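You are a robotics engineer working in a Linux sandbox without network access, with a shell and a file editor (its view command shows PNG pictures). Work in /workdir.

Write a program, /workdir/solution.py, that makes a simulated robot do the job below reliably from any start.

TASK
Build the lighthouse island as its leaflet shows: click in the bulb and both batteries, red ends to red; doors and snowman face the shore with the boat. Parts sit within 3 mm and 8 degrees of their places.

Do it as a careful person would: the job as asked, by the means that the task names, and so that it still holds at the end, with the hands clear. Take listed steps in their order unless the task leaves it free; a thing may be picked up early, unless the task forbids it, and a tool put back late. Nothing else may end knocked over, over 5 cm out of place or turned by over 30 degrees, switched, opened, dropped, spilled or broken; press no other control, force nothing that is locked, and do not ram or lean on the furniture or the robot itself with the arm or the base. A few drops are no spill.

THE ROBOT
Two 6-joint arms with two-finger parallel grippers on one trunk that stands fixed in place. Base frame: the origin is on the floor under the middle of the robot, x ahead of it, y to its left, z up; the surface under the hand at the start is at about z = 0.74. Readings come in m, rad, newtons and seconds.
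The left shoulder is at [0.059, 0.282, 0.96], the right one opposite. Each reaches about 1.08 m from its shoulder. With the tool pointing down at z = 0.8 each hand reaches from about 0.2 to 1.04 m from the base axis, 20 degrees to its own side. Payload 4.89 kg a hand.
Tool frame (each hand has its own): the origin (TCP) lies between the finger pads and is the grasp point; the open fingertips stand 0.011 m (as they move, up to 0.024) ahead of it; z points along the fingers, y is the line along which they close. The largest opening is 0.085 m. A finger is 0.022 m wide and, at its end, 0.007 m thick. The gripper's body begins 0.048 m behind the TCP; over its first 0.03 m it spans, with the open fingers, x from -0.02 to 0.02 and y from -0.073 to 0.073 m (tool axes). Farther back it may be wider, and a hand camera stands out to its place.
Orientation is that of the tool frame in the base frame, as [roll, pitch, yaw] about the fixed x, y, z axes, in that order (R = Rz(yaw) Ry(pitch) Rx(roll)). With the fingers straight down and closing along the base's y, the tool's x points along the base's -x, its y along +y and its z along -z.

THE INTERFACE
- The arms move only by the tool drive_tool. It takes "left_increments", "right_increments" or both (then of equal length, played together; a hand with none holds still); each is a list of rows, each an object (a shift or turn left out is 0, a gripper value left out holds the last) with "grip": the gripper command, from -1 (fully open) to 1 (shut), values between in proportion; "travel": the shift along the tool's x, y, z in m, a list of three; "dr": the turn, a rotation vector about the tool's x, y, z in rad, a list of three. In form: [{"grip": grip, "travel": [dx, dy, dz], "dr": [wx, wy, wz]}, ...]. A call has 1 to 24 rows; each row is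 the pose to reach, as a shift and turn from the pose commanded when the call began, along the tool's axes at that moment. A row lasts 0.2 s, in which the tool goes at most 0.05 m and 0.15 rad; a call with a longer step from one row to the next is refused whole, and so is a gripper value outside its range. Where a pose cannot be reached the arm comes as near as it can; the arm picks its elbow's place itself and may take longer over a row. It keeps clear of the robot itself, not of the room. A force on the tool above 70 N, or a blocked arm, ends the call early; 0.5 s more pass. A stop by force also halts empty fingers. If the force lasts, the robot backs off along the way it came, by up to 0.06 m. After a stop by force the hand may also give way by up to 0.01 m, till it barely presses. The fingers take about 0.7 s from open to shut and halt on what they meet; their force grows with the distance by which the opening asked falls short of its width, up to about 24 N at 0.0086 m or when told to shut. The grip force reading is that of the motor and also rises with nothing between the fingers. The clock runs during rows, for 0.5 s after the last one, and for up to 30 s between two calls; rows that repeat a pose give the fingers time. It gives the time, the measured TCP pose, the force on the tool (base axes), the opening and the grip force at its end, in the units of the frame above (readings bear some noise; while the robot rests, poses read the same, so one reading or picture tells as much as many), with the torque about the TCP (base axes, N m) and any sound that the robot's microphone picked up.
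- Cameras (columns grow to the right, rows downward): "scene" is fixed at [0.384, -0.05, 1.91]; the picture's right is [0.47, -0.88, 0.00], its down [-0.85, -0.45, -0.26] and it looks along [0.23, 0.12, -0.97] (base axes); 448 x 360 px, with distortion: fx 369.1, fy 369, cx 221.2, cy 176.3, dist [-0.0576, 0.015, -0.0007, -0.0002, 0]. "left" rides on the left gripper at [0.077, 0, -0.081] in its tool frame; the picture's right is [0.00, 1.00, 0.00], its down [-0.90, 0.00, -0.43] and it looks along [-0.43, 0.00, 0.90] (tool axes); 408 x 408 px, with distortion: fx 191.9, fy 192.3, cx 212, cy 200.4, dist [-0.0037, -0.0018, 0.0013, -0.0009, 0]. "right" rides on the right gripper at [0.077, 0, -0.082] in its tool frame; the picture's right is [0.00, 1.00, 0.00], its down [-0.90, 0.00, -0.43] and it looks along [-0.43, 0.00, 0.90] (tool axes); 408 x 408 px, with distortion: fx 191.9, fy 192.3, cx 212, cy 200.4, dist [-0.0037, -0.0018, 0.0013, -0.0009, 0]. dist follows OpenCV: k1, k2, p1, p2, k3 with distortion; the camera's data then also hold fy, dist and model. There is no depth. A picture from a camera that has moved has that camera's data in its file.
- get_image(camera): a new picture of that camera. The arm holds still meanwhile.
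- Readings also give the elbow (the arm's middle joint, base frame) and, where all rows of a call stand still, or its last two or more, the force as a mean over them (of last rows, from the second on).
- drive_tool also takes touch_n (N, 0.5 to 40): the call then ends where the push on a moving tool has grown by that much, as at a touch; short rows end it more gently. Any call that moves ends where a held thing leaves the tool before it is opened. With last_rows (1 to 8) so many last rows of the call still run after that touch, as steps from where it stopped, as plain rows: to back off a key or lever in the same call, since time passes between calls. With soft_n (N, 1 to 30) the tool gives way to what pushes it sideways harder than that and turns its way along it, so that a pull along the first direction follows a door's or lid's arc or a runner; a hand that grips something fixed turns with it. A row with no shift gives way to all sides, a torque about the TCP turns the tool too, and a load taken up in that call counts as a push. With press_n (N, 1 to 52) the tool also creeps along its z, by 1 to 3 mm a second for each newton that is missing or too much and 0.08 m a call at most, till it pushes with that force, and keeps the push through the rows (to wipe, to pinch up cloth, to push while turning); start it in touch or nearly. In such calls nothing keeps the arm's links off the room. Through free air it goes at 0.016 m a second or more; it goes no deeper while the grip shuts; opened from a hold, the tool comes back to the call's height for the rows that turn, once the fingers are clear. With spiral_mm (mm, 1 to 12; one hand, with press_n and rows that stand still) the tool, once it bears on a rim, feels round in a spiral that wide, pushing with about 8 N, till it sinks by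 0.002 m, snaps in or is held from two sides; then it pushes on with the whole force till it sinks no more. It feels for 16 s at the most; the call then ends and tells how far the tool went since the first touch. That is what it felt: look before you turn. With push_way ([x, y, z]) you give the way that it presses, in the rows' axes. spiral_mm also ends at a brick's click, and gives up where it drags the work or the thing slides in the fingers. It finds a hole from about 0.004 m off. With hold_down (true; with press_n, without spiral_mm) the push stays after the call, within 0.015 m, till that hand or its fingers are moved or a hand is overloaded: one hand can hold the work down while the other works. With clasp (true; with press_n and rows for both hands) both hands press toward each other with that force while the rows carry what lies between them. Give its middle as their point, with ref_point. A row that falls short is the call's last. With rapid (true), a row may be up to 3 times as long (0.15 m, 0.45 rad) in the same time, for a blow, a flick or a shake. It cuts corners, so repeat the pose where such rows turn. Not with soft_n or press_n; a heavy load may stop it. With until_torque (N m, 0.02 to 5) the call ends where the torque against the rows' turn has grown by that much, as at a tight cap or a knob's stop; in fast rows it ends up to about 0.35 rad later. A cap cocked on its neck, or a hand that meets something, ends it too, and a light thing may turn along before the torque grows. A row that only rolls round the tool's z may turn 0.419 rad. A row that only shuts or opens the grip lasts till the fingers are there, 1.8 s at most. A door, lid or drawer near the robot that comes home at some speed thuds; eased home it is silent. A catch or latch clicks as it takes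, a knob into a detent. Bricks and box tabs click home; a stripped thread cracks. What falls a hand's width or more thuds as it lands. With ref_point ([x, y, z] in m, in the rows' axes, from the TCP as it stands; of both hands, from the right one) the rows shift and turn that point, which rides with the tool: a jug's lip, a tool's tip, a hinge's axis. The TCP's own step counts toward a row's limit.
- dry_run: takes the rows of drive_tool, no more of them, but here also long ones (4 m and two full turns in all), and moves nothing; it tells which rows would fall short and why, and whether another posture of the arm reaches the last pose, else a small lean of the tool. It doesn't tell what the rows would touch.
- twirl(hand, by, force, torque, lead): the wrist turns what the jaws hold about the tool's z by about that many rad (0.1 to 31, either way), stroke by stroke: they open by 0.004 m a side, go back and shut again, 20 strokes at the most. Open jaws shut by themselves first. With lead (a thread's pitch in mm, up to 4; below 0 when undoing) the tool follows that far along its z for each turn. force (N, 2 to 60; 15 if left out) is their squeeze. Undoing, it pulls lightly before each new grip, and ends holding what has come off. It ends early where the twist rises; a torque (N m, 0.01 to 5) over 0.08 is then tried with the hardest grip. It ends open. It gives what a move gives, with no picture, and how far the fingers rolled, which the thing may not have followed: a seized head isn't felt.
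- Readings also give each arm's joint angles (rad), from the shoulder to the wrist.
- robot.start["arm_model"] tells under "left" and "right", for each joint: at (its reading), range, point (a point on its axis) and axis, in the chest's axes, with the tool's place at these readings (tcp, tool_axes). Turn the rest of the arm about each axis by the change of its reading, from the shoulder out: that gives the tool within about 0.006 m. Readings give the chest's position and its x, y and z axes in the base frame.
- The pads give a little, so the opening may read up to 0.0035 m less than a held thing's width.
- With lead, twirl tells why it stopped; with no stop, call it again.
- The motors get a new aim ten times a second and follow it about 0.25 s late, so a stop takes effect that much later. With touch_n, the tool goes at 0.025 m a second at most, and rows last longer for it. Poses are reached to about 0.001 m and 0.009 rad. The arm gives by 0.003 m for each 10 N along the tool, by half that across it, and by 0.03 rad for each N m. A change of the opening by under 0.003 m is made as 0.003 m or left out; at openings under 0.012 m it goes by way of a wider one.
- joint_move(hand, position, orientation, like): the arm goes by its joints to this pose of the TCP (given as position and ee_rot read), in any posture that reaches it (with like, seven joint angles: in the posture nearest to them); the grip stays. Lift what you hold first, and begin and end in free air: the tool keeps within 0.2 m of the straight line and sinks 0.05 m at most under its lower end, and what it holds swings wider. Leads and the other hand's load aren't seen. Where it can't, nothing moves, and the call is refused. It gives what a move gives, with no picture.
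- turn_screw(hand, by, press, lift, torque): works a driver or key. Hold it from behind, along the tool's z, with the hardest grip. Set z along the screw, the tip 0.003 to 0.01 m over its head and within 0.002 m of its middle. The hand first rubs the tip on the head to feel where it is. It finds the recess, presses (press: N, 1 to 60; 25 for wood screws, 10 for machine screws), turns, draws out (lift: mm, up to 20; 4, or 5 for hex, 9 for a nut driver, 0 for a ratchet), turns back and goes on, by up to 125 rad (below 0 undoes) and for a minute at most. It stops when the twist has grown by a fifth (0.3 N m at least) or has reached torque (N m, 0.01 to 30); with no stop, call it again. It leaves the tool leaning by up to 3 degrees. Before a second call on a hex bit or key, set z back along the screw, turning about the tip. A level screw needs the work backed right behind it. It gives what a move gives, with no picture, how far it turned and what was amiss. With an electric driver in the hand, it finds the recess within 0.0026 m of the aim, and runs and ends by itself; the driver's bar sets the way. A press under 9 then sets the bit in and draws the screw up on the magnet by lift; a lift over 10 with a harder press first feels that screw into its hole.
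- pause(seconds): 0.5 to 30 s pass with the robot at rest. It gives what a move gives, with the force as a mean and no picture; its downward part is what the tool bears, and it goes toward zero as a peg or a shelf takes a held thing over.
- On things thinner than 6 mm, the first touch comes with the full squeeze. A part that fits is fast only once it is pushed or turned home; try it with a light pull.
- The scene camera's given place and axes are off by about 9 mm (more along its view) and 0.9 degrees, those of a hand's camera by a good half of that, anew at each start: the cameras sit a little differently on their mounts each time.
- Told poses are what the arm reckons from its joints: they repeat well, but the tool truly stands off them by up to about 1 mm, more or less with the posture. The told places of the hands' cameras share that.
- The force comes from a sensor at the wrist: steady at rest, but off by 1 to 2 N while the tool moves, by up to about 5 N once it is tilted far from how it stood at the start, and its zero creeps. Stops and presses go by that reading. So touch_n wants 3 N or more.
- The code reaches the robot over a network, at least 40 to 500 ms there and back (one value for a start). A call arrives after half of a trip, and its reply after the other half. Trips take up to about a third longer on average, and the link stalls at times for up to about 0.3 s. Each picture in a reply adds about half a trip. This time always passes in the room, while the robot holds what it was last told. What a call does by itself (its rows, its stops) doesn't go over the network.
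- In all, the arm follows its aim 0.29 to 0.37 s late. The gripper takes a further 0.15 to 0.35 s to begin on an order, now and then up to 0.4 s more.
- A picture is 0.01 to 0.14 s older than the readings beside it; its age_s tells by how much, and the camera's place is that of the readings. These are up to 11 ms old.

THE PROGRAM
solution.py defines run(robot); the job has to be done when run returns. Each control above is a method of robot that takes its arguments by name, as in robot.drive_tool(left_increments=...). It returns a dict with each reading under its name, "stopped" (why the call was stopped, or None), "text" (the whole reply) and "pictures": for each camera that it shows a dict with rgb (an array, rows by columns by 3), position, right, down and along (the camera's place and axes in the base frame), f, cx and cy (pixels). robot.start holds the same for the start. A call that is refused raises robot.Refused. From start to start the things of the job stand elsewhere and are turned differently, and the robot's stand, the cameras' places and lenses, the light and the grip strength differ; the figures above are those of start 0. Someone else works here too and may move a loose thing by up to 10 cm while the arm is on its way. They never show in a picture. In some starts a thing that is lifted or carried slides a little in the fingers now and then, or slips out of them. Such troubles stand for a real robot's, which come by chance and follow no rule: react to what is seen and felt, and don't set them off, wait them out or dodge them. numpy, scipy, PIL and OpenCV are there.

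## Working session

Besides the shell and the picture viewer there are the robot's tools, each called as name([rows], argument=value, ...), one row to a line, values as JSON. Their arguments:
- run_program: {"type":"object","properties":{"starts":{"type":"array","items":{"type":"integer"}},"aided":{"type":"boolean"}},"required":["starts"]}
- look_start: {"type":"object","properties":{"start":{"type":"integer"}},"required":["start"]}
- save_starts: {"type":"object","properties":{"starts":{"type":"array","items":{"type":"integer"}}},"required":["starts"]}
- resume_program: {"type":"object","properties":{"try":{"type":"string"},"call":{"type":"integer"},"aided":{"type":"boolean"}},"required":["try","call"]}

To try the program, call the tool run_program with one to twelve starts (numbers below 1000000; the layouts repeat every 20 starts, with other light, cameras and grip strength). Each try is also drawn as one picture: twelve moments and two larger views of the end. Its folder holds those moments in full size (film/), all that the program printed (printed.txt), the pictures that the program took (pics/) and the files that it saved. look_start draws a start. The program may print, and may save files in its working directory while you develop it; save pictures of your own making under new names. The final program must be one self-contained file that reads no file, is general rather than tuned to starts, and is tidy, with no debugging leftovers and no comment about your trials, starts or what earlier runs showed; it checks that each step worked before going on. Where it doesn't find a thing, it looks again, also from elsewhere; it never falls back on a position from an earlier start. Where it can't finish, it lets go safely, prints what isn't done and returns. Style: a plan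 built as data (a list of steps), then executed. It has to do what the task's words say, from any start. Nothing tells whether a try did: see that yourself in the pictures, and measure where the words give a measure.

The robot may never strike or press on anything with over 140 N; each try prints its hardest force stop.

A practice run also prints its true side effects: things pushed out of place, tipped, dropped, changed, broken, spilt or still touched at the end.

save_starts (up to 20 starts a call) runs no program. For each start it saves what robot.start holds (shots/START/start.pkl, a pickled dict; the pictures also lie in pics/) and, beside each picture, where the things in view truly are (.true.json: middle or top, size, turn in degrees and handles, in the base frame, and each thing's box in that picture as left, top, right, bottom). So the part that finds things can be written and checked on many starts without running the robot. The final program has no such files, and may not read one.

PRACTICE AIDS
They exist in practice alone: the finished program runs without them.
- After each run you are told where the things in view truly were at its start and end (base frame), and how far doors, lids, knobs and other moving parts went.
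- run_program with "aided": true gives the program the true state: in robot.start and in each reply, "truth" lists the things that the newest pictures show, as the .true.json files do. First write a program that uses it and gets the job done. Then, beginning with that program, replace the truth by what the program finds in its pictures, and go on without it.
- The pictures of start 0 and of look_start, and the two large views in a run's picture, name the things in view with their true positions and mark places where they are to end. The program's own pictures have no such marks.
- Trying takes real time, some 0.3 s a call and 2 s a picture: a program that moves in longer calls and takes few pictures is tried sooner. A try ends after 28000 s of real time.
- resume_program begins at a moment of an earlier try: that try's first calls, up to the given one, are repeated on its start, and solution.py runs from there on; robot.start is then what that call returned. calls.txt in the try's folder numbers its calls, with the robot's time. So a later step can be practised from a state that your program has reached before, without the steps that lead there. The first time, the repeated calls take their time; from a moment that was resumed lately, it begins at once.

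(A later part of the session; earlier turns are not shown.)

```bash
cd /workdir && ls && wc -l src/*.py && cat build.sh mkfinal.sh dev_main.py && cat src/a_geom.py src/b_parts.py
```

```text
P_base.pkl
P_base2.pkl
__pycache__
an1.py
an2.py
ba.py
build.sh
c1.log
c2.log
col.py
core.py
dev.py
dev_main.py
devlog.py
ed.py
ev.sh
final.py
final_v1.py
full.py
geo.py
held.py
holds_16_0.pkl
holds_16_4.pkl
lib.py
m2.py
m3.py
m4.py
m5.py
m_base.py
m_parts.py
meas.py
mkfinal.sh
mont.py
pics
rect.py
replay.py
runs
shots
solution.py
src
start0
t1.py
t10.py
t11.py
t2.py
t20.py
t21.py
t22.pkl
t22.py
t23.py
t24.py
t25.py
t26.py
t27.py
t28.py
t3.py
t4.py
t5.py
t6.py
t7.py
t8.py
t9.py
tr.py
tt.sh
v
vb.py
  197 src/a_geom.py
  229 src/b_parts.py
  260 src/c_view.py
  224 src/d_find.py
  277 src/e_arm.py
  137 src/f_bench.py
  526 src/g_job.py
 1850 total
#!/bin/bash
# concatenates src/*.py into full.py (the self-contained program)
cd /workdir; python - <<'P'
import glob
t='\n\n'.join(open(f).read().strip('\n')+'\n' for f in sorted(glob.glob('src/*.py')))
open('full.py','w').write(t)
P
#!/bin/bash
# writes final.py: the sources without the dev lines
cd /workdir; ./build.sh; grep -v '  # dev$' full.py > final.py; python -c "import final" && python -m pyflakes final.py 2>/dev/null; awk 'length>120{print FILENAME": "FNR": "length}' final.py
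import sys; sys.path.insert(0,'/workdir')
import full
from devlog import *
def run(robot):
    robot=Logged(robot); states={}
    full.print=lambda *a: (full.trace('PRINT',*a), print(*a) if str(a[0]).startswith(('Not done','The light')) else None)
    build=full.Builder.build
    def logged(b,step):
        states.setdefault(step.name,(len(robot.log)-1,dump(b))); full.trace('==',step.name,len(robot.log)-1)
        return build(b,step)
    full.Builder.build=logged
    try:
        full.run(robot); states['end']=(len(robot.log)-1,dump(robot.builder))
    except Exception as e:
        print(repr(e)); full.trace(traceback.format_exc())
    finally: robot.save(states=states); full.Builder.build=build
"""Builds the lighthouse island in the order of its leaflet.

The hand cameras are calibrated on the island, the parts are found by matching
their shapes, and each is fetched, measured in the hand, set in by touch and
checked in a picture. Shapes are given in millimetres, poses in metres.
"""
from collections import namedtuple
from dataclasses import dataclass, replace
from functools import cached_property, lru_cache
from itertools import product

import cv2
import numpy as np
from scipy.optimize import least_squares
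from scipy.spatial.transform import Rotation

MM = 1e-3
DEG = np.pi / 180
UP = np.array([0.0, 0.0, 1.0])
TABLE = 0.74
SAND = TABLE + 0.024
TRACE = []  # dev
def trace(*a): TRACE.append(' '.join(np.array2string(np.asarray(x, float), precision=2, suppress_small=True) if isinstance(x, (np.ndarray, float, np.floating)) else str(x) for x in a))  # dev


# ---------------------------------------------------------------- poses

def unit(v):
    v = np.asarray(v, float)
    return v / np.maximum(np.linalg.norm(v, axis=-1, keepdims=True), 1e-12)


def wrap(angle):
    return (angle + np.pi) % (2 * np.pi) - np.pi


def frame(place=(0, 0, 0), axes=None, yaw=0.0):
    pose = np.eye(4)
    pose[:3, 3] = place
    c, s = np.cos(yaw), np.sin(yaw)
    pose[:3, :3] = [[c, -s, 0], [s, c, 0], [0, 0, 1]] if axes is None else axes
    return pose


def twist(x):
    """The pose for a shift and a rotation vector."""
    return frame(x[:3], cv2.Rodrigues(np.array(x[3:6], float))[0])


def untwist(pose):
    return np.r_[pose[:3, 3], Rotation.from_matrix(pose[:3, :3]).as_rotvec()]


def inverse(pose):
    return frame(-pose[:3, :3].T @ pose[:3, 3], pose[:3, :3].T)


def apply(pose, points):
    return np.asarray(points, float) @ pose[:3, :3].T + pose[:3, 3]


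def shifted(pose, by):
    return frame(pose[:3, 3] + by, pose[:3, :3])


def yaw_of(pose):
    return np.arctan2(-pose[0, 1], pose[1, 1])


def angle_between(a, b):
    return np.arccos(np.clip(unit(a) @ unit(b), -1, 1))


def gap(a, b):
    return np.linalg.norm(a[:3, 3] - b[:3, 3])


# ---------------------------------------------------------------- shapes

def skin(loops, colours):
    """A surface over anticlockwise loops of points, with a colour for each band."""
    n = len(loops[0])
    i = np.arange(n)
    j = (i + 1) % n
    if isinstance(colours, str):
        colours = [colours] * (len(loops) - 1)
    faces = [np.r_[np.c_[i, j, j + n], np.c_[i, j + n, i + n]] + k * n for k in range(len(loops) - 1)]
    return np.concatenate(loops), np.concatenate(faces), np.repeat(colours, 2 * n)


def loft(outlines, colours):
    return skin([np.c_[xy, np.full(len(xy), z)] for xy, z in outlines], colours)


def lathe(profile, colours, n=32, at=(0, 0)):
    a = np.arange(n) * 2 * np.pi / n
    circle = np.c_[np.cos(a), np.sin(a)] * (1 + (np.pi / n) ** 2 / 3)
    return loft([(at + r * circle, z) for r, z in profile], colours)


def disc(r, z0, z1, colour, at=(0, 0), n=16):
    return lathe([(0, z0), (r, z0), (r, z1), (0, z1)], colour, n, at)


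def prism(outline, z0, z1, colour):
    xy = np.array(outline, float)
    a, b = xy[1] - xy[0], xy[2] - xy[1]
    xy = xy if a[0] * b[1] > a[1] * b[0] else xy[::-1]
    middle = np.tile(xy.mean(0), (len(xy), 1))
    return loft([(middle, z0), (xy, z0), (xy, z1), (middle, z1)], colour)


def rectangle(x0, x1, y0, y1):
    return np.array([(x0, y0), (x1, y0), (x1, y1), (x0, y1)], float)


def box(x0, x1, y0, y1, z0, z1, colour):
    return prism(rectangle(x0, x1, y0, y1), z0, z1, colour)


def moved(piece, pose):
    return (apply(pose, piece[0]),) + piece[1:]


Z_TO_X = frame(axes=[[0, 0, 1], [1, 0, 0], [0, 1, 0]])


class Mesh:
    """Coloured triangles. A clear thing shows by its hoops instead: radius, height, bright (1) or dark (-1)."""

    def __init__(self, pieces, hoops=()):
        around = np.arange(36) * 10 * DEG
        self.hoops = np.array([(r * MM * np.cos(a), r * MM * np.sin(a), z * MM, shade)
                               for r, z, shade in hoops for a in around]).reshape(-1, 4)
        self.points = np.concatenate([p[0] for p in pieces]) * MM
        starts = np.cumsum([0] + [len(p[0]) for p in pieces])
        owner = np.repeat(np.arange(len(pieces)), np.diff(starts))
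        _, first, same = np.unique(np.c_[np.round(self.points * 1e6) + 0.0, owner], axis=0,
                                   return_index=True, return_inverse=True)
        faces = first[same.ravel()][np.concatenate([p[1] + s for p, s in zip(pieces, starts)])]
        a, b, c = self.points[faces.T]
        normals = np.cross(b - a, c - a)
        real = np.linalg.norm(normals, axis=1) > 1e-12
        self.faces, self.normals = faces[real], unit(normals[real])
        self.colours = np.concatenate([p[2] for p in pieces])[real]
        self.opaque = self.colours != "glass"
        sides = {}
        for k, face in enumerate(self.faces.tolist()):
            for ends in zip(face, face[1:] + face[:1]):
                sides.setdefault((min(ends), max(ends)), []).append(k)
        self.edges = np.array(list(sides))
        self.sides = np.array([(s[0], s[-1]) for s in sides.values()])
        p, q = self.sides.T
        self.sharp = ((self.normals[p] * self.normals[q]).sum(1) < 0.8) | (self.colours[p] != self.colours[q])
        self.sharp |= p == q
        self.middle = (self.points.min(0) + self.points.max(0)) / 2

    @cached_property
    def cloud(self):
        """Points along all edges, thinned to one in 5 mm."""
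        a, b = self.points[self.edges.T]
        points = np.concatenate([self.points] + [a + share * (b - a) for share in np.linspace(0, 1, 16)[1:-1]])
        return points[np.unique(np.floor(points / (5 * MM)), axis=0, return_index=True)[1]]

    @cached_property
    def coat(self):
        """Points all over the faces, less than 2 mm apart."""
        def shares(a, b):
            return np.linspace(0, 1, 2 + int(np.linalg.norm(b - a) / (1.4 * MM)))[:, None]

        points = []
        for corners in self.points[self.faces]:
            lengths = np.linalg.norm(np.roll(corners, 1, 0) - np.roll(corners, 2, 0), axis=1)
            a, b, c = corners[np.argsort(lengths)]
            points.append((a + shares(a, b)[:, None] * (b + shares(b, c) * (c - b) - a)).reshape(-1, 3))
        return np.concatenate(points)

    def facing(self, eye):
        """Which faces the eye has the front of; glass is looked through."""
        return (((eye - self.points[self.faces[:, 0]]) * self.normals).sum(1) > 0) & self.opaque

    def cast(self, eye, rays):
        """How far each unit ray from the eye goes till it meets a face, and which."""
        front = np.flatnonzero(self.facing(eye))
        if not len(front):
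            return np.full(len(rays), np.inf), np.zeros(len(rays), int)
        a, b, c = self.points[self.faces[front].T] - eye
        ab, bc, ca = (rays @ np.cross(p, q).T for p, q in ((a, b), (b, c), (c, a)))
        volume = (np.cross(a, b) * c).sum(1)
        depth = np.where((ab <= 0) & (bc <= 0) & (ca <= 0), volume / np.minimum(ab + bc + ca, -1e-15), np.inf)
        return depth.min(1), front[depth.argmin(1)]

    def hides(self, pose, eye, points):
        ways = (points - eye) @ pose[:3, :3]
        return self.cast(apply(inverse(pose), eye), unit(ways))[0] < np.linalg.norm(ways, axis=1) - 0.6 * MM


# ---------------------------------------------------------------- the kit

def octagon(x, y, cut):
    half = np.array([(x - cut, -y), (x, cut - y), (x, y - cut), (x - cut, y)])
    return np.r_[half, -half]


def slab(x, y, cut, z0, z1, r, colour):
    """An octagonal slab whose top edge is rounded."""
    bends = [(r - r * np.cos(a), z1 - r + r * np.sin(a)) for a in np.arange(4) * 30 * DEG]
    outlines = [(octagon(x - k, y - k, cut - 0.586 * k), z) for k, z in [(0, z0), *bends]]
    return loft(outlines + [(np.zeros((8, 2)), z1)], colour)


def island_mesh():
    pieces = [slab(139.4, 74.3, 27.4, 0.3, 12.5, 9, "blue"), slab(132.9, 69, 28, 12.5, 23.6, 5.2, "sand"),
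              disc(23.35, 24, 29.3, "white", (-85, 18), 32), box(-13.3, 57.3, 1.75, 54.25, 24, 29.9, "dark")]
    for y in (13.5, 42.5):
        pieces += [box(48.2, 51.1, y - 4.7, y + 4.7, 30, 40.9, "red"),
                   box(-7, -4.2, y - 4.7, y + 4.7, 30, 40.9, "white")]
        pieces += [box(13.2, 30.8, y + s * 7.5, y + s * 10.4, 30, 37.1, "dark") for s in (1, -1)]
    pieces += [disc(3.95, 24, 31.4, "sand", at) for at in ((106, 36), (100, -38), (-80, -46))]
    pieces += [box(x - 3.75, x + 3.75, -46 + s * 10.65, -46 + s * 14.35, 24, 29.2, "brown")
               for x in (4, -16) for s in (1, -1)]
    return Mesh(pieces + [box(-32.9, -29.1, -50.75, -41.25, 24, 29.2, "brown")])


def ring_mesh(r, colour):
    return Mesh([lathe([(0, 0), (r, 0), (r - 2.3, 26), (r - 7.7, 26), (r - 7.7, 31.8), (r - 8.9, 33), (0, 33)],
                       colour)])


def battery_mesh():
    body = lathe([(0, -24.7), (6.8, -24.7), (6.8, 10.9), (6.8, 24.5), (0, 24.5)], ["blue", "blue", "red", "red"], 20)
    return Mesh([moved(body, Z_TO_X)])


def cottage_mesh():
    outer, inner = rectangle(-39, 39, -30, 30), rectangle(-36, 36, -27, 27)
    return Mesh([loft([(inner, 0), (outer, 0), (outer, 37.6), (inner, 37.6), (inner, 0)], "mint")])


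def roof_mesh():
    return Mesh([box(-35.3, 35.3, -26.4, 26.4, 0, 7.5, "white"),
                 moved(prism([(-34.2, 7.5), (34.2, 7.5), (0, 26.5)], -43, 43, "red"), Z_TO_X),
                 box(-7.9, 7.9, -7.9, 7.9, 22, 43.3, "white")])


def gallery_mesh():
    return Mesh([lathe([(0, 0), (18, 0), (26.9, 8), (26.9, 12), (20.6, 12), (20.6, 16.6), (17.4, 16.6), (17.4, 12),
                        (0, 12)], "dark"),
                 lathe([(0, 12), (3.4, 12), (3.4, 18.8), (2.4, 19.8), (0, 19.8)], "yellow", 12),
                 lathe([(25.1, 19.7), (26.5, 19.7), (26.5, 21.1), (25.1, 21.1), (25.1, 19.7)], "glass")])


def bulb_mesh():
    return Mesh([lathe([(0, 0), (6.4, 0), (6.4, 11.2), (5.7, 11.21), (7.2, 15.2), (6.1, 21.1), (2, 25.2), (0, 25.2)],
                       ["green"] * 3 + ["yellow"] * 4, 20)])


def pane_mesh():
    return Mesh([lathe([(14.3, 0), (17, 0), (17, 36), (14.3, 36), (14.3, 0)], "glass")],
                [(16.1, 0.4, 1), (16, 7, -1), (16, 27.2, -1), (15.6, 36.1, 1)])


def dome_mesh():
    return Mesh([lathe([(0, 0), (13.3, 0), (13.3, 6.7), (19.9, 6.7), (19.9, 9.7), (14.2, 16), (5.9, 20.5),
                        (5.9, 29.2), (3, 34), (0, 34)], "red")])


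def trunk_mesh():
    return Mesh([lathe([(0, 0), (12, 0), (6.7, 14), (6.1, 63.8), (4, 63.8), (4, 71.6), (3, 72.6), (0, 72.6)],
                       "brown", 20)])


def crown_mesh():
    stations = ((7.5, 2.6, 12.2), (11.9, 5.1, 14.9), (21.2, 5.4, 11.3), (28.7, 0.5, 1.3))
    leaf = skin([np.array([(r, -w, z - 0.6), (r, w, z - 0.6), (r, w, z), (r, -w, z)]) for r, w, z in stations],
                "green")
    stem = lathe([(0, 0), (8.1, 0), (8.1, 10.6), (6.7, 11.6), (6.6, 25.6), (2.8, 28.8), (0, 28.8)], "green", 16)
    return Mesh([moved(leaf, frame(yaw=k * 2 * np.pi / 7)) for k in range(7)] + [stem])


def snowman_mesh():
    return Mesh([lathe([(0, 0), (12, 0), (14, 6.7), (12.1, 14.8), (6.9, 18.9), (9.7, 23.3), (9.5, 27.1), (8.6, 30.4),
                        (5.7, 34.1), (6.8, 36.7), (6.8, 41.1), (6.9, 43.7), (5.9, 43.7), (1.2, 51.5), (1.8, 53),
                        (0, 54.6)], ["sand"] * 10 + ["white", "white", "red", "white", "white"], 20)])


def boat_mesh():
    def deck(k):
        return np.array([(k - 30, k - 11.9), (9.1 - 0.3 * k, k - 13.9), (31.3 - 2 * k, 0),
                         (9.1 - 0.3 * k, 13.9 - k), (k - 30, 11.9 - k)])
    keel = np.array([(-26.3, -8.7), (8.3, -8.7), (20.5, 0), (8.3, 8.7), (-26.3, 8.7)])
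    hull = loft([(0 * keel, 0), (keel, 0), (deck(0.5), 13.9), (deck(0), 15.4), (deck(1.4), 15.4), (0 * keel, 15.4)],
                ["navy", "navy", "white", "white", "navy"])
    return Mesh([hull, box(-3.8, 7.9, -4.9, 4.9, 15.4, 21.5, "green"), box(-21, -7.1, -6.6, 6.6, 15.4, 25.3, "red")])


@dataclass(frozen=True)
class Grip:
    """Fingers across `width` with their ends at `tips`, no corner of them under `floor`.

    Only a final grip serves to set the part in; the others serve to put it down better."""
    width: float
    tips: tuple
    floor: float
    yaws: tuple = tuple(range(0, 360, 15))
    leans: tuple = (0, 10, -10, 20, -20, 30, -30)
    final: bool = True


@dataclass(frozen=True, eq=False)
class Rest:
    """A way to lie on the table: the grips there, the part's pose over its spot, and its symmetry seen from above."""
    grips: tuple
    pose: np.ndarray
    turns: int

    @property
    def finals(self):
        return [grip for grip in self.grips if grip.final]


@dataclass(frozen=True)
class Front:
    """Marks on a part's -y side (radius, height, bearing, angle to the plain wall beside) and their contrast."""
    marks: tuple
    tone: int
    contrast: float


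@dataclass(frozen=True, eq=False)
class Kind:
    """A sort of part, its usual rest first. Its shape is the same after 1 / `symmetry` of a turn, or any turn for 0."""
    name: str
    mesh: Mesh
    colour: str
    symmetry: int
    rests: tuple
    front: Front = None

    @property
    def upright(self):
        return next(rest for rest in self.rests if rest.pose[2, 2] > 0.99)


def toppled(mesh, dip, width, height):
    """Lying with its top toward +x and `dip` degrees down, to be taken `height` from its foot and stood up."""
    pose = twist((0, 0, 0, 0, (90 + dip) * DEG, 0))
    points = apply(pose, mesh.points)
    pose = shifted(pose, -np.array([points[:, 0].max() / 2, 0, points[:, 2].min()]))
    x, _, z = apply(pose, height * MM * UP) / MM
    return Rest((Grip(width, (x, 0, max(z - 8, 6)), 1.2, (180,), (30, 20), False),), pose, 1)


def standing(name, mesh, colour, symmetry, *grips, front=None, topples=None):
    fallen = [toppled(mesh, *topples)] if topples else []
    return Kind(name, mesh, colour, symmetry, (Rest(grips, np.eye(4), symmetry), *fallen), front)


def ring(name, r, colour, front=None):
    return standing(name, ring_mesh(r, colour), colour, 0, Grip(2 * r - 1.8, (0, 0, 8), 3), front=front)


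ENDWISE, CROSSWISE = (0, 180), (90, 270)
LEAFLET = Mesh([loft([(rectangle(x, x + 3, -214, 214), 5 + 1.555 * x) for x in (0, 172)], "white")])
ISLAND = standing("island", island_mesh(), "sand", 1)
BATTERY = Kind("battery", battery_mesh(), "red", 1, (
    Rest((Grip(13.7, (0, 0, 3.5), 1.5, ENDWISE),
          *(Grip(49.2, (0, y, 2), 1.5, CROSSWISE, final=False) for y in (6, -6))), frame((0, 0, 6.85 * MM)), 1),))
COTTAGE = standing("cottage", cottage_mesh(), "mint", 2, Grip(60, (0, 0, 20), 10, ENDWISE),
                   Grip(78, (0, 0, 20), 10, CROSSWISE, final=False),
                   front=Front(((30.3, 8, 0, 24), (30.3, 14, 0, 24), (30.3, 25, 0, 24)), 1, 0.7))
ROOF = standing("roof", roof_mesh(), "red", 2, Grip(15.8, (0, 0, 26), 23.5, ENDWISE),
                Grip(15.8, (0, 0, 28.5), 24, CROSSWISE))
WIDEST = ring("widest ring", 29, "red", Front(tuple((29.3, z, a, 22) for z in (8, 14) for a in (-6, 0, 6)), 1, -0.6))
WIDE = ring("wide ring", 26.8, "white")
MEDIUM = ring("medium ring", 24.6, "red")
NARROW = ring("narrow ring", 22.4, "white")
NARROWEST = ring("narrowest ring", 20.2, "red")
GALLERY = standing("gallery", gallery_mesh(), "dark", 0, Grip(53.6, (0, 0, 4), 2))
BULB = Kind("bulb", bulb_mesh(), "yellow", 0, (
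    Rest((Grip(14, (7.6, 0, 1.1), 1.1, (180,), (0, 5)), Grip(14, (5, 0, 3.3), 1, (180,), (12,)),
          Grip(14, (2.6, 0, 1.5), 1.2, ENDWISE, (0, 10, -10), False),
          Grip(25.2, (0, 0, 1.5), 1.2, CROSSWISE, (0,), False)), frame((-12.6 * MM, 0, 7 * MM)) @ Z_TO_X, 1),
    Rest((Grip(14, (0, 0, 10), 9.5, leans=(0,)),), np.eye(4), 0)))
PANE = standing("pane", pane_mesh(), "glass", 0, Grip(33, (0, 0, 15), 12), topples=(0, 33, 24))
DOME = standing("dome", dome_mesh(), "red", 0, Grip(11.5, (0, 0, 21.5), 18.5))
TRUNK = standing("palm trunk", trunk_mesh(), "brown", 0, Grip(13, (0, 0, 42), 30), topples=(5, 13, 42))
CROWN = standing("palm crown", crown_mesh(), "green", 7, Grip(14, (0, 0, 17), 16))
SNOWMAN = standing("snowman", snowman_mesh(), "sand", 0, Grip(18.4, (0, 0, 21), 17.5), topples=(11, 18.4, 29),
                   front=Front(((13.2, 11.5, 0, 15), (9.9, 25.3, 0, 20), (6.9, 38.3, 22, 26), (6.9, 38.3, -22, 26)),
                               0, -0.3))
BOAT = standing("boat", boat_mesh(), "red", 1, Grip(25.6, (-4, 0, 9.5), 8.5, ENDWISE),
                Grip(59, (0, 0, 8), 3, CROSSWISE, final=False))


# ---------------------------------------------------------------- the hand

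LENS = twist([0.077, 0, -0.0812, 0, -0.4446, 0]) @ frame(yaw=90 * DEG)
OPEN = 0.0853


def tip_length(opening):
    """How far the fingertips stand ahead of the TCP; they swing on links."""
    return np.sqrt(0.0575 ** 2 - (opening / 2 - 0.0057) ** 2) - 0.033


@lru_cache(maxsize=None)
def gripper_mesh(opening_mm):
    """The gripper as it hides things from its camera, with a small margin."""
    h, t = opening_mm / 2, tip_length(opening_mm * MM) / MM
    links = ((11.5, [(h - 0.6, t + 0.5), (h - 0.6, t - 38), (h + 8.5, t - 38), (h + 8.5, t + 0.5)]),
             (8, [(h + 7, t - 2), (h + 7, t - 38), (h + 16, t - 38), (h + 14.5, t - 12)]),
             (14, [(h + 1, t - 37), (h + 1, t - 50), (h + 26, t - 58), (h + 32, t - 47), (h + 15, t - 35)]),
             (19.5, [(h + 1, t - 43), (5, -75), (21, -84), (h + 15, t - 46)]),
             (12, [(h + 17, t - 52), (53, -82), (70, -78), (h + 33, t - 49)]))
    fingers = [moved(prism(np.array(outline) * (s, 1), -half, half, "dark"), Z_TO_X)
               for half, outline in links for s in (1, -1)]
    return Mesh(fingers + [box(-16, 16, -22, 22, -75, -48, "dark"), box(-30, 30, -45, 45, -75, -62, "dark")])


@lru_cache(maxsize=None)
def hand_cloud(opening_mm):
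    """Points all over the gripper, its camera and its stem, in the tool frame."""
    rest = Mesh([disc(39, -200, -66, "dark", n=10), box(60, 102, -16, 16, -116, -72, "dark"),
                 box(35, 85, -10, 10, -135, -95, "dark")])
    return np.r_[gripper_mesh(opening_mm).cloud, rest.cloud]
```

```bash
cd /workdir && cat src/c_view.py src/d_find.py
```

```text
# ---------------------------------------------------------------- pictures

# Brightness, red to green and blue to green, as logarithms relative to the table's: middles and spreads.
COLOURS = {
    "table": ((-0.1, 0.0, 0.0), (0.4, 0.035, 0.03)),
    "glass": ((0.1, 0.0, -0.02), (0.3, 0.04, 0.03)),
    "white": ((0.2, 0.15, -0.09), (0.3, 0.045, 0.035)),
    "dark": ((-0.8, 0.14, -0.07), (0.35, 0.05, 0.04)),
    "sand": ((-0.15, 0.26, -0.33), (0.3, 0.05, 0.06)),
    "brown": ((-0.6, 0.39, -0.37), (0.3, 0.07, 0.09)),
    "red": ((-0.5, 0.85, -0.08), (0.45, 0.25, 0.08)),
    "green": ((-0.65, -0.35, -0.33), (0.4, 0.13, 0.1)),
    "yellow": ((-0.25, 0.33, -0.78), (0.3, 0.07, 0.2)),
    "mint": ((-0.1, -0.11, -0.08), (0.4, 0.045, 0.03)),
    "navy": ((-0.8, 0.05, 0.05), (0.3, 0.08, 0.06)),
    "blue": ((-0.75, -0.22, 0.08), (0.3, 0.08, 0.04)),
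}
CHANNEL = {name: k for k, name in enumerate(COLOURS)}
Outline = namedtuple("Outline", "points pixels normals weight telling shade")


class View:
    """One picture of a hand camera, with the camera's true place."""

    def __init__(self, picture, mount, opening, tint=None):
        self.rgb = picture["rgb"].astype(np.float32)
        self.size = np.array(self.rgb.shape[1::-1])
        self.focal = np.array([picture["f"], picture.get("fy", picture["f"])])
        self.centre = np.array([picture["cx"], picture["cy"]])
        self.distortion = np.array(picture.get("dist", np.zeros(5)), float)
        axes = np.array([picture["right"], picture["down"], picture["along"]]).T
        self.told = frame(picture["position"], Rotation.from_matrix(axes).as_matrix())
        self.tool = self.told @ inverse(LENS)
        self.opening = opening
        self.mount(mount)
        self.tint = self.table_tint() if tint is None else tint

    def mount(self, offset):
        self.pose = self.told @ offset
        self.eye = self.pose[:3, 3]
        gripper = gripper_mesh(round(self.opening / MM))
        covered = np.zeros(self.rgb.shape[:2], np.uint8)
        for face in self.pixels(apply(self.tool, gripper.points))[gripper.faces]:
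            cv2.fillConvexPoly(covered, np.round(face).astype(np.int32), 1)
        self.free = cv2.dilate(covered, np.ones((5, 5))) == 0
        self.free[[0, 1, 2, -3, -2, -1]] = self.free[:, [0, 1, 2, -3, -2, -1]] = False

    def table_tint(self):
        ground = np.mgrid[-0.2:0.2:0.005, -0.2:0.2:0.005, 0:1].reshape(3, -1).T + (*self.eye[:2], TABLE)
        logs = np.log(self.rgb[self.cells(self.pixels(ground[self.sees(ground)]))] + 8)
        return np.median(logs[logs[:, 2] - logs[:, 0] > 0.5 * np.percentile(logs[:, 2] - logs[:, 0], 90)], axis=0)

    @cached_property
    def tones(self):
        logs = np.log(cv2.GaussianBlur(self.rgb, (3, 3), 0.6) + 8) - self.tint
        return np.dstack([logs.mean(2), logs[..., 0] - logs[..., 1], logs[..., 2] - logs[..., 1]])

    @cached_property
    def shares(self):
        """For each pixel, how much it is of each colour."""
        like = np.dstack([np.exp(-0.5 * (((self.tones - middle) / spread) ** 2).sum(2))
                          for middle, spread in COLOURS.values()])
        return like / (like[..., CHANNEL["glass"] + 1:].sum(2) + like[..., :2].max(2) + 0.01)[..., None]

    @cached_property
    def plain(self):
        """Which pixels have the table's hue."""
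        return np.abs(self.tones[..., 1:]).max(2) < 0.09

    @cached_property
    def ridges(self):
        """Thin bright (up to 1) and dark (down to -1) lines on things of the table's hue."""
        light = self.tones[..., 0].astype(np.float32)
        plain = cv2.erode((self.plain & self.free).astype(np.uint8), np.ones((3, 3)))
        return np.clip((light - cv2.GaussianBlur(light, (0, 0), 1.8)) / 0.025, -1, 1) * plain

    @cached_property
    def slopes(self):
        """The products of the colours' slopes across and down, evened out between faint and strong edges."""
        soft = cv2.GaussianBlur(self.rgb, (0, 0), 0.8)
        across, down = (cv2.Sobel(soft, cv2.CV_32F, *order) / 8 for order in ((1, 0), (0, 1)))
        products = np.dstack([(across * across).mean(2), 2 * (across * down).mean(2), (down * down).mean(2)])
        return products / (cv2.dilate(products[..., 0] + products[..., 2], np.ones((5, 5))) + 4)[..., None]

    def pixels(self, points):
        q = (points - self.eye) @ self.pose[:3, :3]
        x, y = (np.clip(q[..., k] / np.maximum(q[..., 2], MM), -2.5, 2.5) for k in (0, 1))
        k1, k2, p1, p2, k3 = self.distortion
        r = x * x + y * y
        gain = 1 + r * (k1 + r * (k2 + r * k3))
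        return np.stack([x * gain + 2 * p1 * x * y + p2 * (r + 2 * x * x),
                         y * gain + 2 * p2 * x * y + p1 * (r + 2 * y * y)], -1) * self.focal + self.centre

    def rays(self, pixels):
        flat = (np.asarray(pixels, float) - self.centre) / self.focal
        true = cv2.undistortPoints(flat.reshape(-1, 1, 2), np.eye(3), self.distortion)[:, 0]
        return unit(np.c_[true, np.ones(len(true))] @ self.pose[:3, :3].T)

    def on_level(self, pixels, z):
        rays = self.rays(pixels)
        return self.eye + rays * (z - self.eye[2]) / np.minimum(rays[:, 2:], -0.01)

    def cells(self, pixels):
        u, v = np.moveaxis(np.clip(np.round(pixels), 0, self.size - 1).astype(int), -1, 0)
        return v, u

    def sample(self, pixels):
        pixels = pixels.astype(np.float32)
        return cv2.remap(self.rgb, pixels[..., 0], pixels[..., 1], cv2.INTER_CUBIC, borderMode=cv2.BORDER_REPLICATE)

    def sees(self, points, covers=()):
        seen = self.free[self.cells(self.pixels(points))]
        for mesh, pose in covers:
            seen[seen] = ~mesh.hides(pose, self.eye, points[seen])
        return seen

    def outline(self, mesh, pose, covers=(), spacing=2.5):
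        """Points on what shows of the mesh's edges or hoops."""
        if len(mesh.hoops):
            points, shade = mesh.hoops[:, :3], mesh.hoops[:, 3]
            way = self.pixels(apply(pose, points + 0.01 * np.cross(UP, points))) - self.pixels(apply(pose, points))
            weight = telling = np.ones(len(points))
        else:
            first, second = mesh.facing(apply(inverse(pose), self.eye))[mesh.sides.T]
            shown = np.flatnonzero((first != second) | (mesh.sharp & first))
            start, end = self.pixels(apply(pose, mesh.points))[mesh.edges[shown].T]
            length = np.linalg.norm(end - start, axis=1)
            count = np.where(length < 0.5, 0, np.maximum(1, np.round(length / spacing))).astype(int)
            edge = np.repeat(np.arange(len(shown)), count)
            share = ((np.arange(len(edge)) - (np.cumsum(count) - count)[edge] + 0.5) / count[edge])[:, None]
            a, b = mesh.points[mesh.edges[shown[edge]].T]
            points, way, shade = a + share * (b - a), (end - start)[edge], np.zeros(len(edge))
            weight = length[edge] / count[edge] / spacing
            telling = np.where((first != second)[shown[edge]] & self.rim(mesh, pose, points, way), 1, 0.3)
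        seen = self.sees(apply(pose, points), [(mesh, pose), *covers])
        return Outline(points[seen], self.pixels(apply(pose, points[seen])), unit(way)[seen, ::-1] * (1, -1),
                       weight[seen], telling[seen], shade[seen])

    def rim(self, mesh, pose, points, ways):
        """Which points of an outline have the background on one side."""
        if not len(points):
            return np.zeros(0, bool)
        beside = self.pixels(apply(pose, points)) + np.array([1, -1])[:, None, None] * unit(ways)[:, ::-1] * (1, -1)
        depths = mesh.cast(apply(inverse(pose), self.eye), self.rays(beside.reshape(-1, 2)) @ pose[:3, :3])[0]
        return np.isinf(depths).reshape(2, -1).any(0)

    def snap(self, outline, reach):
        """The offset to the likeliest edge or line along each normal, and its contrast."""
        steps = np.arange(-reach - 2, reach + 2.01, 0.5)
        line = outline.pixels[:, None] + steps[:, None] * outline.normals[:, None]
        along = (outline.normals[:, ::-1] * (1, -1))[:, None]
        profile = sum(self.sample(line + k * along) for k in (-1, 0, 1)) / 3
        slope = np.linalg.norm(profile[:, 4:-2] - profile[:, 2:-4], axis=2) / np.sqrt(3)
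        ridge = (2 * profile[:, 3:-3] - profile[:, 6:] - profile[:, :-6]).mean(2)
        signal = np.where(outline.shade[:, None], np.maximum(ridge * outline.shade[:, None], 0), slope)
        before, here, after, steps = signal[:, :-2], signal[:, 1:-1], signal[:, 2:], steps[4:-4]
        merit = np.where((here >= before) & (here > after), np.sqrt(here) * np.exp(-1.4 * (steps / reach) ** 2), 0)
        best = np.arange(len(line)), merit.argmax(1)
        bend = np.minimum(before[best] - 2 * here[best] + after[best], -1e-6)
        found = merit[best] > 0
        return found * (steps[best[1]] + 0.25 * (before[best] - after[best]) / bend), found * here[best]

    def agreement(self, outline):
        if not len(outline.points):
            return 0.0
        offset, contrast = self.snap(outline, 2.5)
        weight = outline.weight * outline.telling
        return weight @ (np.exp(-(offset / 0.9) ** 2) * np.clip((contrast - 1.5) / 4, 0, 1)) / (weight.sum() + 2)

    def traced(self, mesh, pose):
        """The outline moved onto the picture's edges; a thing that keeps its place in the hand keeps them."""
        outline = self.outline(mesh, pose)
        if not len(outline.points):
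            return outline
        offset, contrast = self.snap(outline, 2.5)
        return outline._replace(pixels=outline.pixels + offset[:, None] * outline.normals,
                                weight=outline.weight * np.clip((contrast - 1.5) / 4, 0, 1))


def fit_edges(sights, spread, reaches):
    """Finds the numbers x, each about zero with its spread, that lay meshes on the edges in pictures.

    A sight is (view, mesh, covers, place), where place(x) gives the mesh's pose."""
    spread = np.asarray(spread, float)
    basis = np.diag(spread)[spread > 0]
    x = np.zeros(len(basis))
    for reach in reaches:
        misses, slopes, weights = [], [], []
        for view, mesh, covers, place in sights:
            outline = view.outline(mesh, place(x @ basis), covers)
            if len(outline.points):
                offset, contrast = view.snap(outline, reach)
                nudged = np.array([apply(place(x @ basis + 0.01 * b), outline.points) for b in basis])
                slopes.append(((view.pixels(nudged) - outline.pixels) * outline.normals).sum(2).T / 0.01)
                misses.append(offset)
                weights.append(outline.weight * np.clip((contrast - 2.5) / 8, 0, 1))
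        if not misses:
            break
        miss, slope, weight = np.concatenate(misses), np.concatenate(slopes), np.concatenate(weights)
        step = np.zeros(len(x))
        for scale in (1, 0.5, 0.3, 0.3, 0.3):
            trust = weight / (1 + ((slope @ step - miss) / (scale * reach)) ** 2) ** 2
            step = np.linalg.solve(slope.T @ (slope * trust[:, None]) + np.eye(len(x)), slope.T @ (trust * miss) - x)
        x += step
    return x @ basis


def refine(mesh, pose, views, spread, covers=(), reaches=(4, 3, 2, 1.5), pivot=None):
    """The pose fitted to the pictures; it shifts and turns along the pivot's axes."""
    pivot = frame(pose[:3, 3]) if pivot is None else pivot
    rest = inverse(pivot) @ pose

    def place(x):
        return pivot @ twist(x) @ rest

    return place(fit_edges([(view, mesh, covers, place) for view in views], spread, reaches))


def support(view, mesh, pose, covers=()):
    """How well the mesh's silhouette lies on edges of the picture, from 0 to 1."""
    return view.agreement(view.outline(mesh, pose, covers))


def firm_support(view, mesh, pose, covers=()):
    """The lesser support of the edges that run along the mesh and across it; a shift either way shows in it."""
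    outline = view.outline(mesh, pose, covers)
    along = unit(view.pixels(apply(pose, outline.points + (MM, 0, 0))) - outline.pixels)
    across = abs((along * outline.normals).sum(1)) > 0.5
    return min(view.agreement(outline._replace(weight=outline.weight * chosen)) for chosen in (across, ~across))


def edge_match(view, outline, poses):
    """For each pose, how well the outline's points then lie on edges that run their way."""
    cells = view.cells(view.pixels(outline.points @ poses[:, :3, :3].transpose(0, 2, 1) + poses[:, None, :3, 3]))
    x, y = outline.normals.T
    edge = (view.slopes[cells] * np.c_[x * x, x * y, y * y]).sum(2)
    weight = outline.weight * outline.telling
    return (np.where(outline.shade, view.ridges[cells] * outline.shade, edge) * view.free[cells]) @ weight / (
        weight.sum() + 2)


def locate(view, mesh, pose, pivot, ranges, covers=(), tries=3):
    """The likeliest poses, refined, within ranges of shift and turn along the pivot's axes."""
    ranges, rest = np.array(ranges, float), inverse(pivot) @ pose
    pitch = max(gap(view.pose, pose) / view.focal[0], ranges[:3].max() / 12)
    size = np.linalg.norm(apply(rest, mesh.points), axis=1).max()
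    steps = [np.linspace(-r, r, 2 * int(np.ceil(r / p)) + 1) for r, p in zip(ranges, [pitch] * 3 + [2 * pitch / size] * 3)]
    shifts = np.array([frame(shift) for shift in product(*steps[:3])])
    found = []
    for turn in product(*steps[3:]):
        turned = twist((0, 0, 0, *turn)) @ rest
        poses = pivot @ shifts @ turned
        scores = edge_match(view, view.outline(mesh, pivot @ turned, covers, 4), poses)
        found += [(scores[k], poses[k]) for k in np.argsort(-scores)[:20]]
    best = []
    for _, pose in sorted(found, key=lambda f: -f[0]):
        if len(best) < tries and all(abs(untwist(inverse(other) @ pose) * np.repeat((1, size), 3)).max() > 2.5 * pitch
                                     for other in best):
            best.append(pose)
    return [refine(mesh, pose, [view], ranges / 2, covers, (2.5, 2, 1.5), pivot) for pose in best]
# ---------------------------------------------------------------- finding things

@dataclass(eq=False)
class Thing:
    """Something seen lying at a spot, which is a level frame on the surface under it."""
    kind: Kind
    rest: Rest
    spot: np.ndarray
    score: float
    faced: bool = False

    def spans(self, places):
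        """Which places lie within its bounds, seen from above."""
        points = apply(self.rest.pose, self.kind.mesh.points)[:, :2]
        local = apply(inverse(self.spot), places)[:, :2]
        return ((local > points.min(0) - 2 * MM) & (local < points.max(0) + 2 * MM)).all(1)

    def overlaps(self, other):
        return self.spans(other.spot[None, :3, 3])[0] or other.spans(self.spot[None, :3, 3])[0]

    @property
    def pose(self):
        return self.spot @ self.rest.pose

    @property
    def body(self):
        return self.kind.mesh, self.pose


class Stencil:
    """A grid of points on and round a mesh as a view has it, with the colours due there."""

    def __init__(self, view, kind, pose, n=14):
        mesh = kind.mesh
        corners = view.pixels(apply(pose, mesh.points))
        low, high = corners.min(0), corners.max(0)
        pitch = np.sqrt((high - low + 1).prod()) / n
        across, down = (np.arange(a - 2.5 * pitch, b + 2.5 * pitch, pitch) for a, b in zip(low, high))
        rays = view.rays(np.dstack(np.meshgrid(across, down)).reshape(-1, 2))
        depth, face = mesh.cast(apply(inverse(pose), view.eye), rays @ pose[:3, :3])
        hit = np.isfinite(depth)
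        near = cv2.dilate(hit.reshape(len(down), -1).astype(np.uint8), np.ones((5, 5))).ravel() > 0
        depth[~hit] = np.linalg.norm(apply(pose, mesh.middle) - view.eye)
        self.view, self.inside = view, hit[near]
        self.points = (view.eye + rays * depth[:, None])[near]
        self.channels = np.array([CHANNEL[c] for c in np.where(hit, mesh.colours[face], kind.colour)[near]], int)

    def match(self, points):
        """About 1 where the points have the colours due and the surroundings have not."""
        rows, columns = self.view.cells(self.view.pixels(points))
        share = self.view.shares[rows, columns, self.channels]
        worth = np.where(self.inside, (share - 0.2) / 0.8, -share) * self.view.free[rows, columns]
        return worth.sum(-1) / max(self.inside.sum(), 1)


@lru_cache(maxsize=16)
def seeds(view, colour, smallest=0.9):
    """The middles of the picture's patches of a colour, and their half widths, the widest first."""
    patch = (cv2.GaussianBlur(view.shares[..., CHANNEL[colour]], (3, 3), 0) > 0.4) & view.free
    depth = cv2.GaussianBlur(cv2.distanceTransform(patch.astype(np.uint8), cv2.DIST_L2, 5), (3, 3), 0)
    rows, columns = np.nonzero((depth >= cv2.dilate(depth, np.ones((7, 7)))) & (depth > smallest))
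    found = []
    for k in np.argsort(-depth[rows, columns]):
        pixel, half = np.array([columns[k], rows[k]], float), depth[rows[k], columns[k]]
        if all(np.linalg.norm(pixel - other) > 2 * size + 3 for other, size in found):
            found.append((pixel, half))
    return found


def settle(views, kind, rest, spot, span, turn):
    """The spot shifted by up to `span` and turned by up to `turn` till the colours agree best."""
    stencils = [Stencil(view, kind, spot @ rest.pose) for view in views]
    trials = np.array(list(product((0, -1, 1), (0, -1, 1), (0, -1, 1) if turn else (0,))))
    best, step = np.zeros(3), np.array([span, span, turn]) / 2
    for _ in range(5):
        moves = best + trials * step
        spots = np.array([frame(spot[:3, 3] + (x, y, 0), yaw=yaw_of(spot) + yaw) for x, y, yaw in moves])
        changes = spots @ inverse(spot)
        scores = sum(s.match(s.points @ changes[:, :3, :3].transpose(0, 2, 1) + changes[:, None, :3, 3])
                     for s in stencils) / len(stencils)
        best, step = moves[scores.argmax()], step * 0.55
    return scores.max(), spots[scores.argmax()]


def hoop_match(view, mesh, pose, shifts):
    points = apply(pose, mesh.hoops[:, :3]) + shifts[:, None]
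    return (view.ridges[view.cells(view.pixels(points))] * mesh.hoops[:, 3]).mean(1)


def rate(view, kind, pose, covers=()):
    """How surely the picture shows the kind in this pose, from 0 to 1."""
    if len(kind.mesh.hoops):
        looks = 2.5 * hoop_match(view, kind.mesh, pose, np.zeros((1, 3)))[0]
    else:
        stencil = Stencil(view, kind, pose)
        looks = stencil.match(stencil.points)
    return np.sqrt(np.clip(looks, 0, 1)) * support(view, kind.mesh, pose, covers)


def sharpen(view, kind, rest, spot, covers=(), reaches=(4, 3, 2, 1.5)):
    spread = (0.01, 0.01, 0, 0, 0, 0.3 * bool(rest.turns))
    pose = refine(kind.mesh, spot @ rest.pose, [view], spread, covers, reaches, spot)
    return Thing(kind, rest, pose @ inverse(rest.pose), rate(view, kind, pose, covers))


def search(views, kind, rest, place, span, yaws):
    """The best colour match for a kind near a place."""
    turn = (yaws[1] - yaws[0]) / 2 if len(yaws) > 1 else 0
    return max((settle(views, kind, rest, frame(place, yaw=yaw), span, turn) for yaw in yaws), key=lambda m: m[0])


def yaws_of(rest, step):
    return np.arange(0, 360 / rest.turns - 1, step) * DEG if rest.turns else np.zeros(1)


def guesses(view, kind, rest, level, wanted):
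    """Spots at a level where the picture may show the kind; `wanted` picks among places."""
    points = apply(rest.pose, kind.mesh.points)
    if len(kind.mesh.hoops):
        busy = cv2.blur(np.abs(view.ridges), (15, 15))
        pixels = np.argwhere(busy > 0.1 + np.median(busy[view.free]))[::2, ::-1]
        places = view.on_level(np.r_[pixels, [view.centre]], level + points[:, 2].max() / 2)
        places[:, 2] = level
        places = places[wanted(places)]
        for yaw in yaws_of(rest, 15) if len(places) else ():
            scores = hoop_match(view, kind.mesh, frame(yaw=yaw) @ rest.pose, places)
            if scores.max() > 0.15:
                yield frame(places[scores.argmax()], yaw=yaw)
        return
    height = 0.6 * points[kind.mesh.faces[kind.mesh.colours == kind.colour], 2].max()
    for pixel, _ in seeds(view, kind.colour):
        place = view.on_level([pixel], level + height) - height * UP
        if wanted(place)[0]:
            span = np.linalg.norm(points[:, :2], axis=1).max()
            score, spot = search([view], kind, rest, place[0], span, yaws_of(rest, 45 if rest.turns < 4 else 26))
            if score > 0.25:
                yield spot


def front_scores(view, kind, pose, turns, covers=()):
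    """For each turn of the part about its axis: how clearly its front marks show, and how squarely they face the eye."""
    r, z, bearing, beside = np.array(kind.front.marks).T
    angles = turns[:, None, None] + (bearing + np.array([[0], [-1], [1]]) * beside) * DEG
    points = apply(pose, np.stack([r * np.sin(angles), -r * np.cos(angles), z + 0 * angles], -1) * MM)
    pixels = view.pixels(points).reshape(len(turns), -1, 2).astype(np.float32)
    tone = cv2.remap(view.tones[..., kind.front.tone].astype(np.float32), pixels, None, cv2.INTER_LINEAR)
    tone = tone.reshape(angles.shape)
    clarity = np.clip((tone[:, :1] - tone[:, 1:]) / kind.front.contrast, -1, 1.5).mean((1, 2))
    eye = apply(inverse(pose), view.eye)
    square = np.cos(turns - np.arctan2(eye[0], -eye[1])) * (angle_between(eye, UP) > 22 * DEG)
    return clarity, square * view.sees(points.reshape(-1, 3), covers).reshape(len(turns), -1).all(1)


def find_front(view, kind, pose, covers=()):
    """The turn that brings the part's front where the picture shows it, or None; and the turns ruled out."""
    turns = np.arange(360) * DEG
    clarity, square = front_scores(view, kind, pose, turns, covers)
    clarity = np.where((square > 0.55) & (np.arange(360) % (360 // kind.symmetry if kind.symmetry else 1) == 0), clarity, 0)
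    best = turns[clarity.argmax()]
    weight = np.maximum(clarity - clarity.max() / 2, 0) * (abs(wrap(turns - best)) < 20 * DEG)
    turn = best + np.average(wrap(turns - best), weights=weight) if clarity.max() > 0.5 else None
    trace("front", kind.name, clarity.max(), turn and turn / DEG, square[clarity.argmax()])  # dev
    return turn, square > 0.8


def is_bare(view, spot, covers):
    """Whether the picture shows nothing but table round the spot."""
    points = np.mgrid[-0.04:0.041:0.005, -0.04:0.041:0.005, 0:1].reshape(3, -1).T + spot[:3, 3]
    points = points[view.sees(points, covers)]
    return len(points) > 30 and view.plain[view.cells(view.pixels(points))].mean() > 0.9


def find_leaflet(views):
    """Where the leaflet's foot and lower corners part its paper from the table: score and pose."""
    def sheet(x, y):
        return x, y, 0.005 + 1.555 * x

    pairs = [(sheet(0.008, y), (-0.016, y, 0)) for y in np.linspace(-0.19, 0.19, 8)]
    pairs += [(sheet(x, 0.202 * s), sheet(x, 0.228 * s)) for x in (0.008, 0.018, 0.028) for s in (1, -1)]
    places = np.mgrid[0.6:1.15:0.008, -0.4:0.4:0.008, 0:1].reshape(3, -1).T + TABLE * UP
    found = []
    for yaw in np.arange(-24, 25, 2) * DEG:
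        points = apply(frame(yaw=yaw), pairs) + places[:, None, None]
        scores = 0
        for view in views:
            cells = view.cells(view.pixels(points))
            plain = view.plain[cells]
            scores += (view.free[cells].all(2) & plain[..., 1] & ~plain[..., 0]).mean(1) / len(views)
        found.append((scores.max(), frame(places[scores.argmax()], yaw=yaw)))
    score, pose = max(found, key=lambda f: f[0])
    return score, refine(LEAFLET, pose, views, (0.008, 0.008, 0, 0, 0, 0.03), reaches=(6, 4, 3, 2))


def find_island(views, places, yaws):
    """The island in several pictures, searched round the given places."""
    rest = ISLAND.rests[0]
    _, spot = max((search(views, ISLAND, rest, place, 0.14, yaws) for place in places), key=lambda m: m[0])
    return settle(views, ISLAND, rest, spot, 0.02, 6 * DEG)[1]


def calibrate(views, island):
    """How the camera that took these pictures of the island sits on its mount, and the island's pose."""
    def placer(view):
        return lambda x: view.pose @ inverse(view.told @ mount @ twist(x[:6])) @ island @ twist(x[6:])

    def misses(x):
        return np.r_[np.concatenate([(view.pixels(apply(placer(view)(x * spread), marks)) - pixels).ravel()
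                                     for view, pixels in zip(views, seen)]), x]

    mount = inverse(views[0].told) @ views[0].pose
    spread = np.array([0.005] * 3 + [0.012] * 3 + [0.01, 0.01, 0, 0, 0, 0.05])
    marks = np.c_[octagon(0.13, 0.07, 0.03), np.full(8, 0.022)]
    seen = []
    for view in views:
        pose = settle([view], ISLAND, ISLAND.rests[0], island, 0.02, 5 * DEG)[1]
        pose = refine(ISLAND.mesh, pose, [view], (0.01, 0.01, 0.01, 0.02, 0.02, 0.05), reaches=(7, 5, 4, 3, 2))
        seen.append(view.pixels(apply(pose, marks)))
    x = least_squares(misses, np.zeros(12), loss="soft_l1").x * spread
    for reaches in ((3, 2, 1.5, 1.5), ()):
        mount, island = mount @ twist(x[:6]), island @ twist(x[6:])
        for view in views:
            view.mount(mount)
        x = fit_edges([(view, ISLAND.mesh, (), placer(view)) for view in views], spread, reaches)
    return mount, island
```

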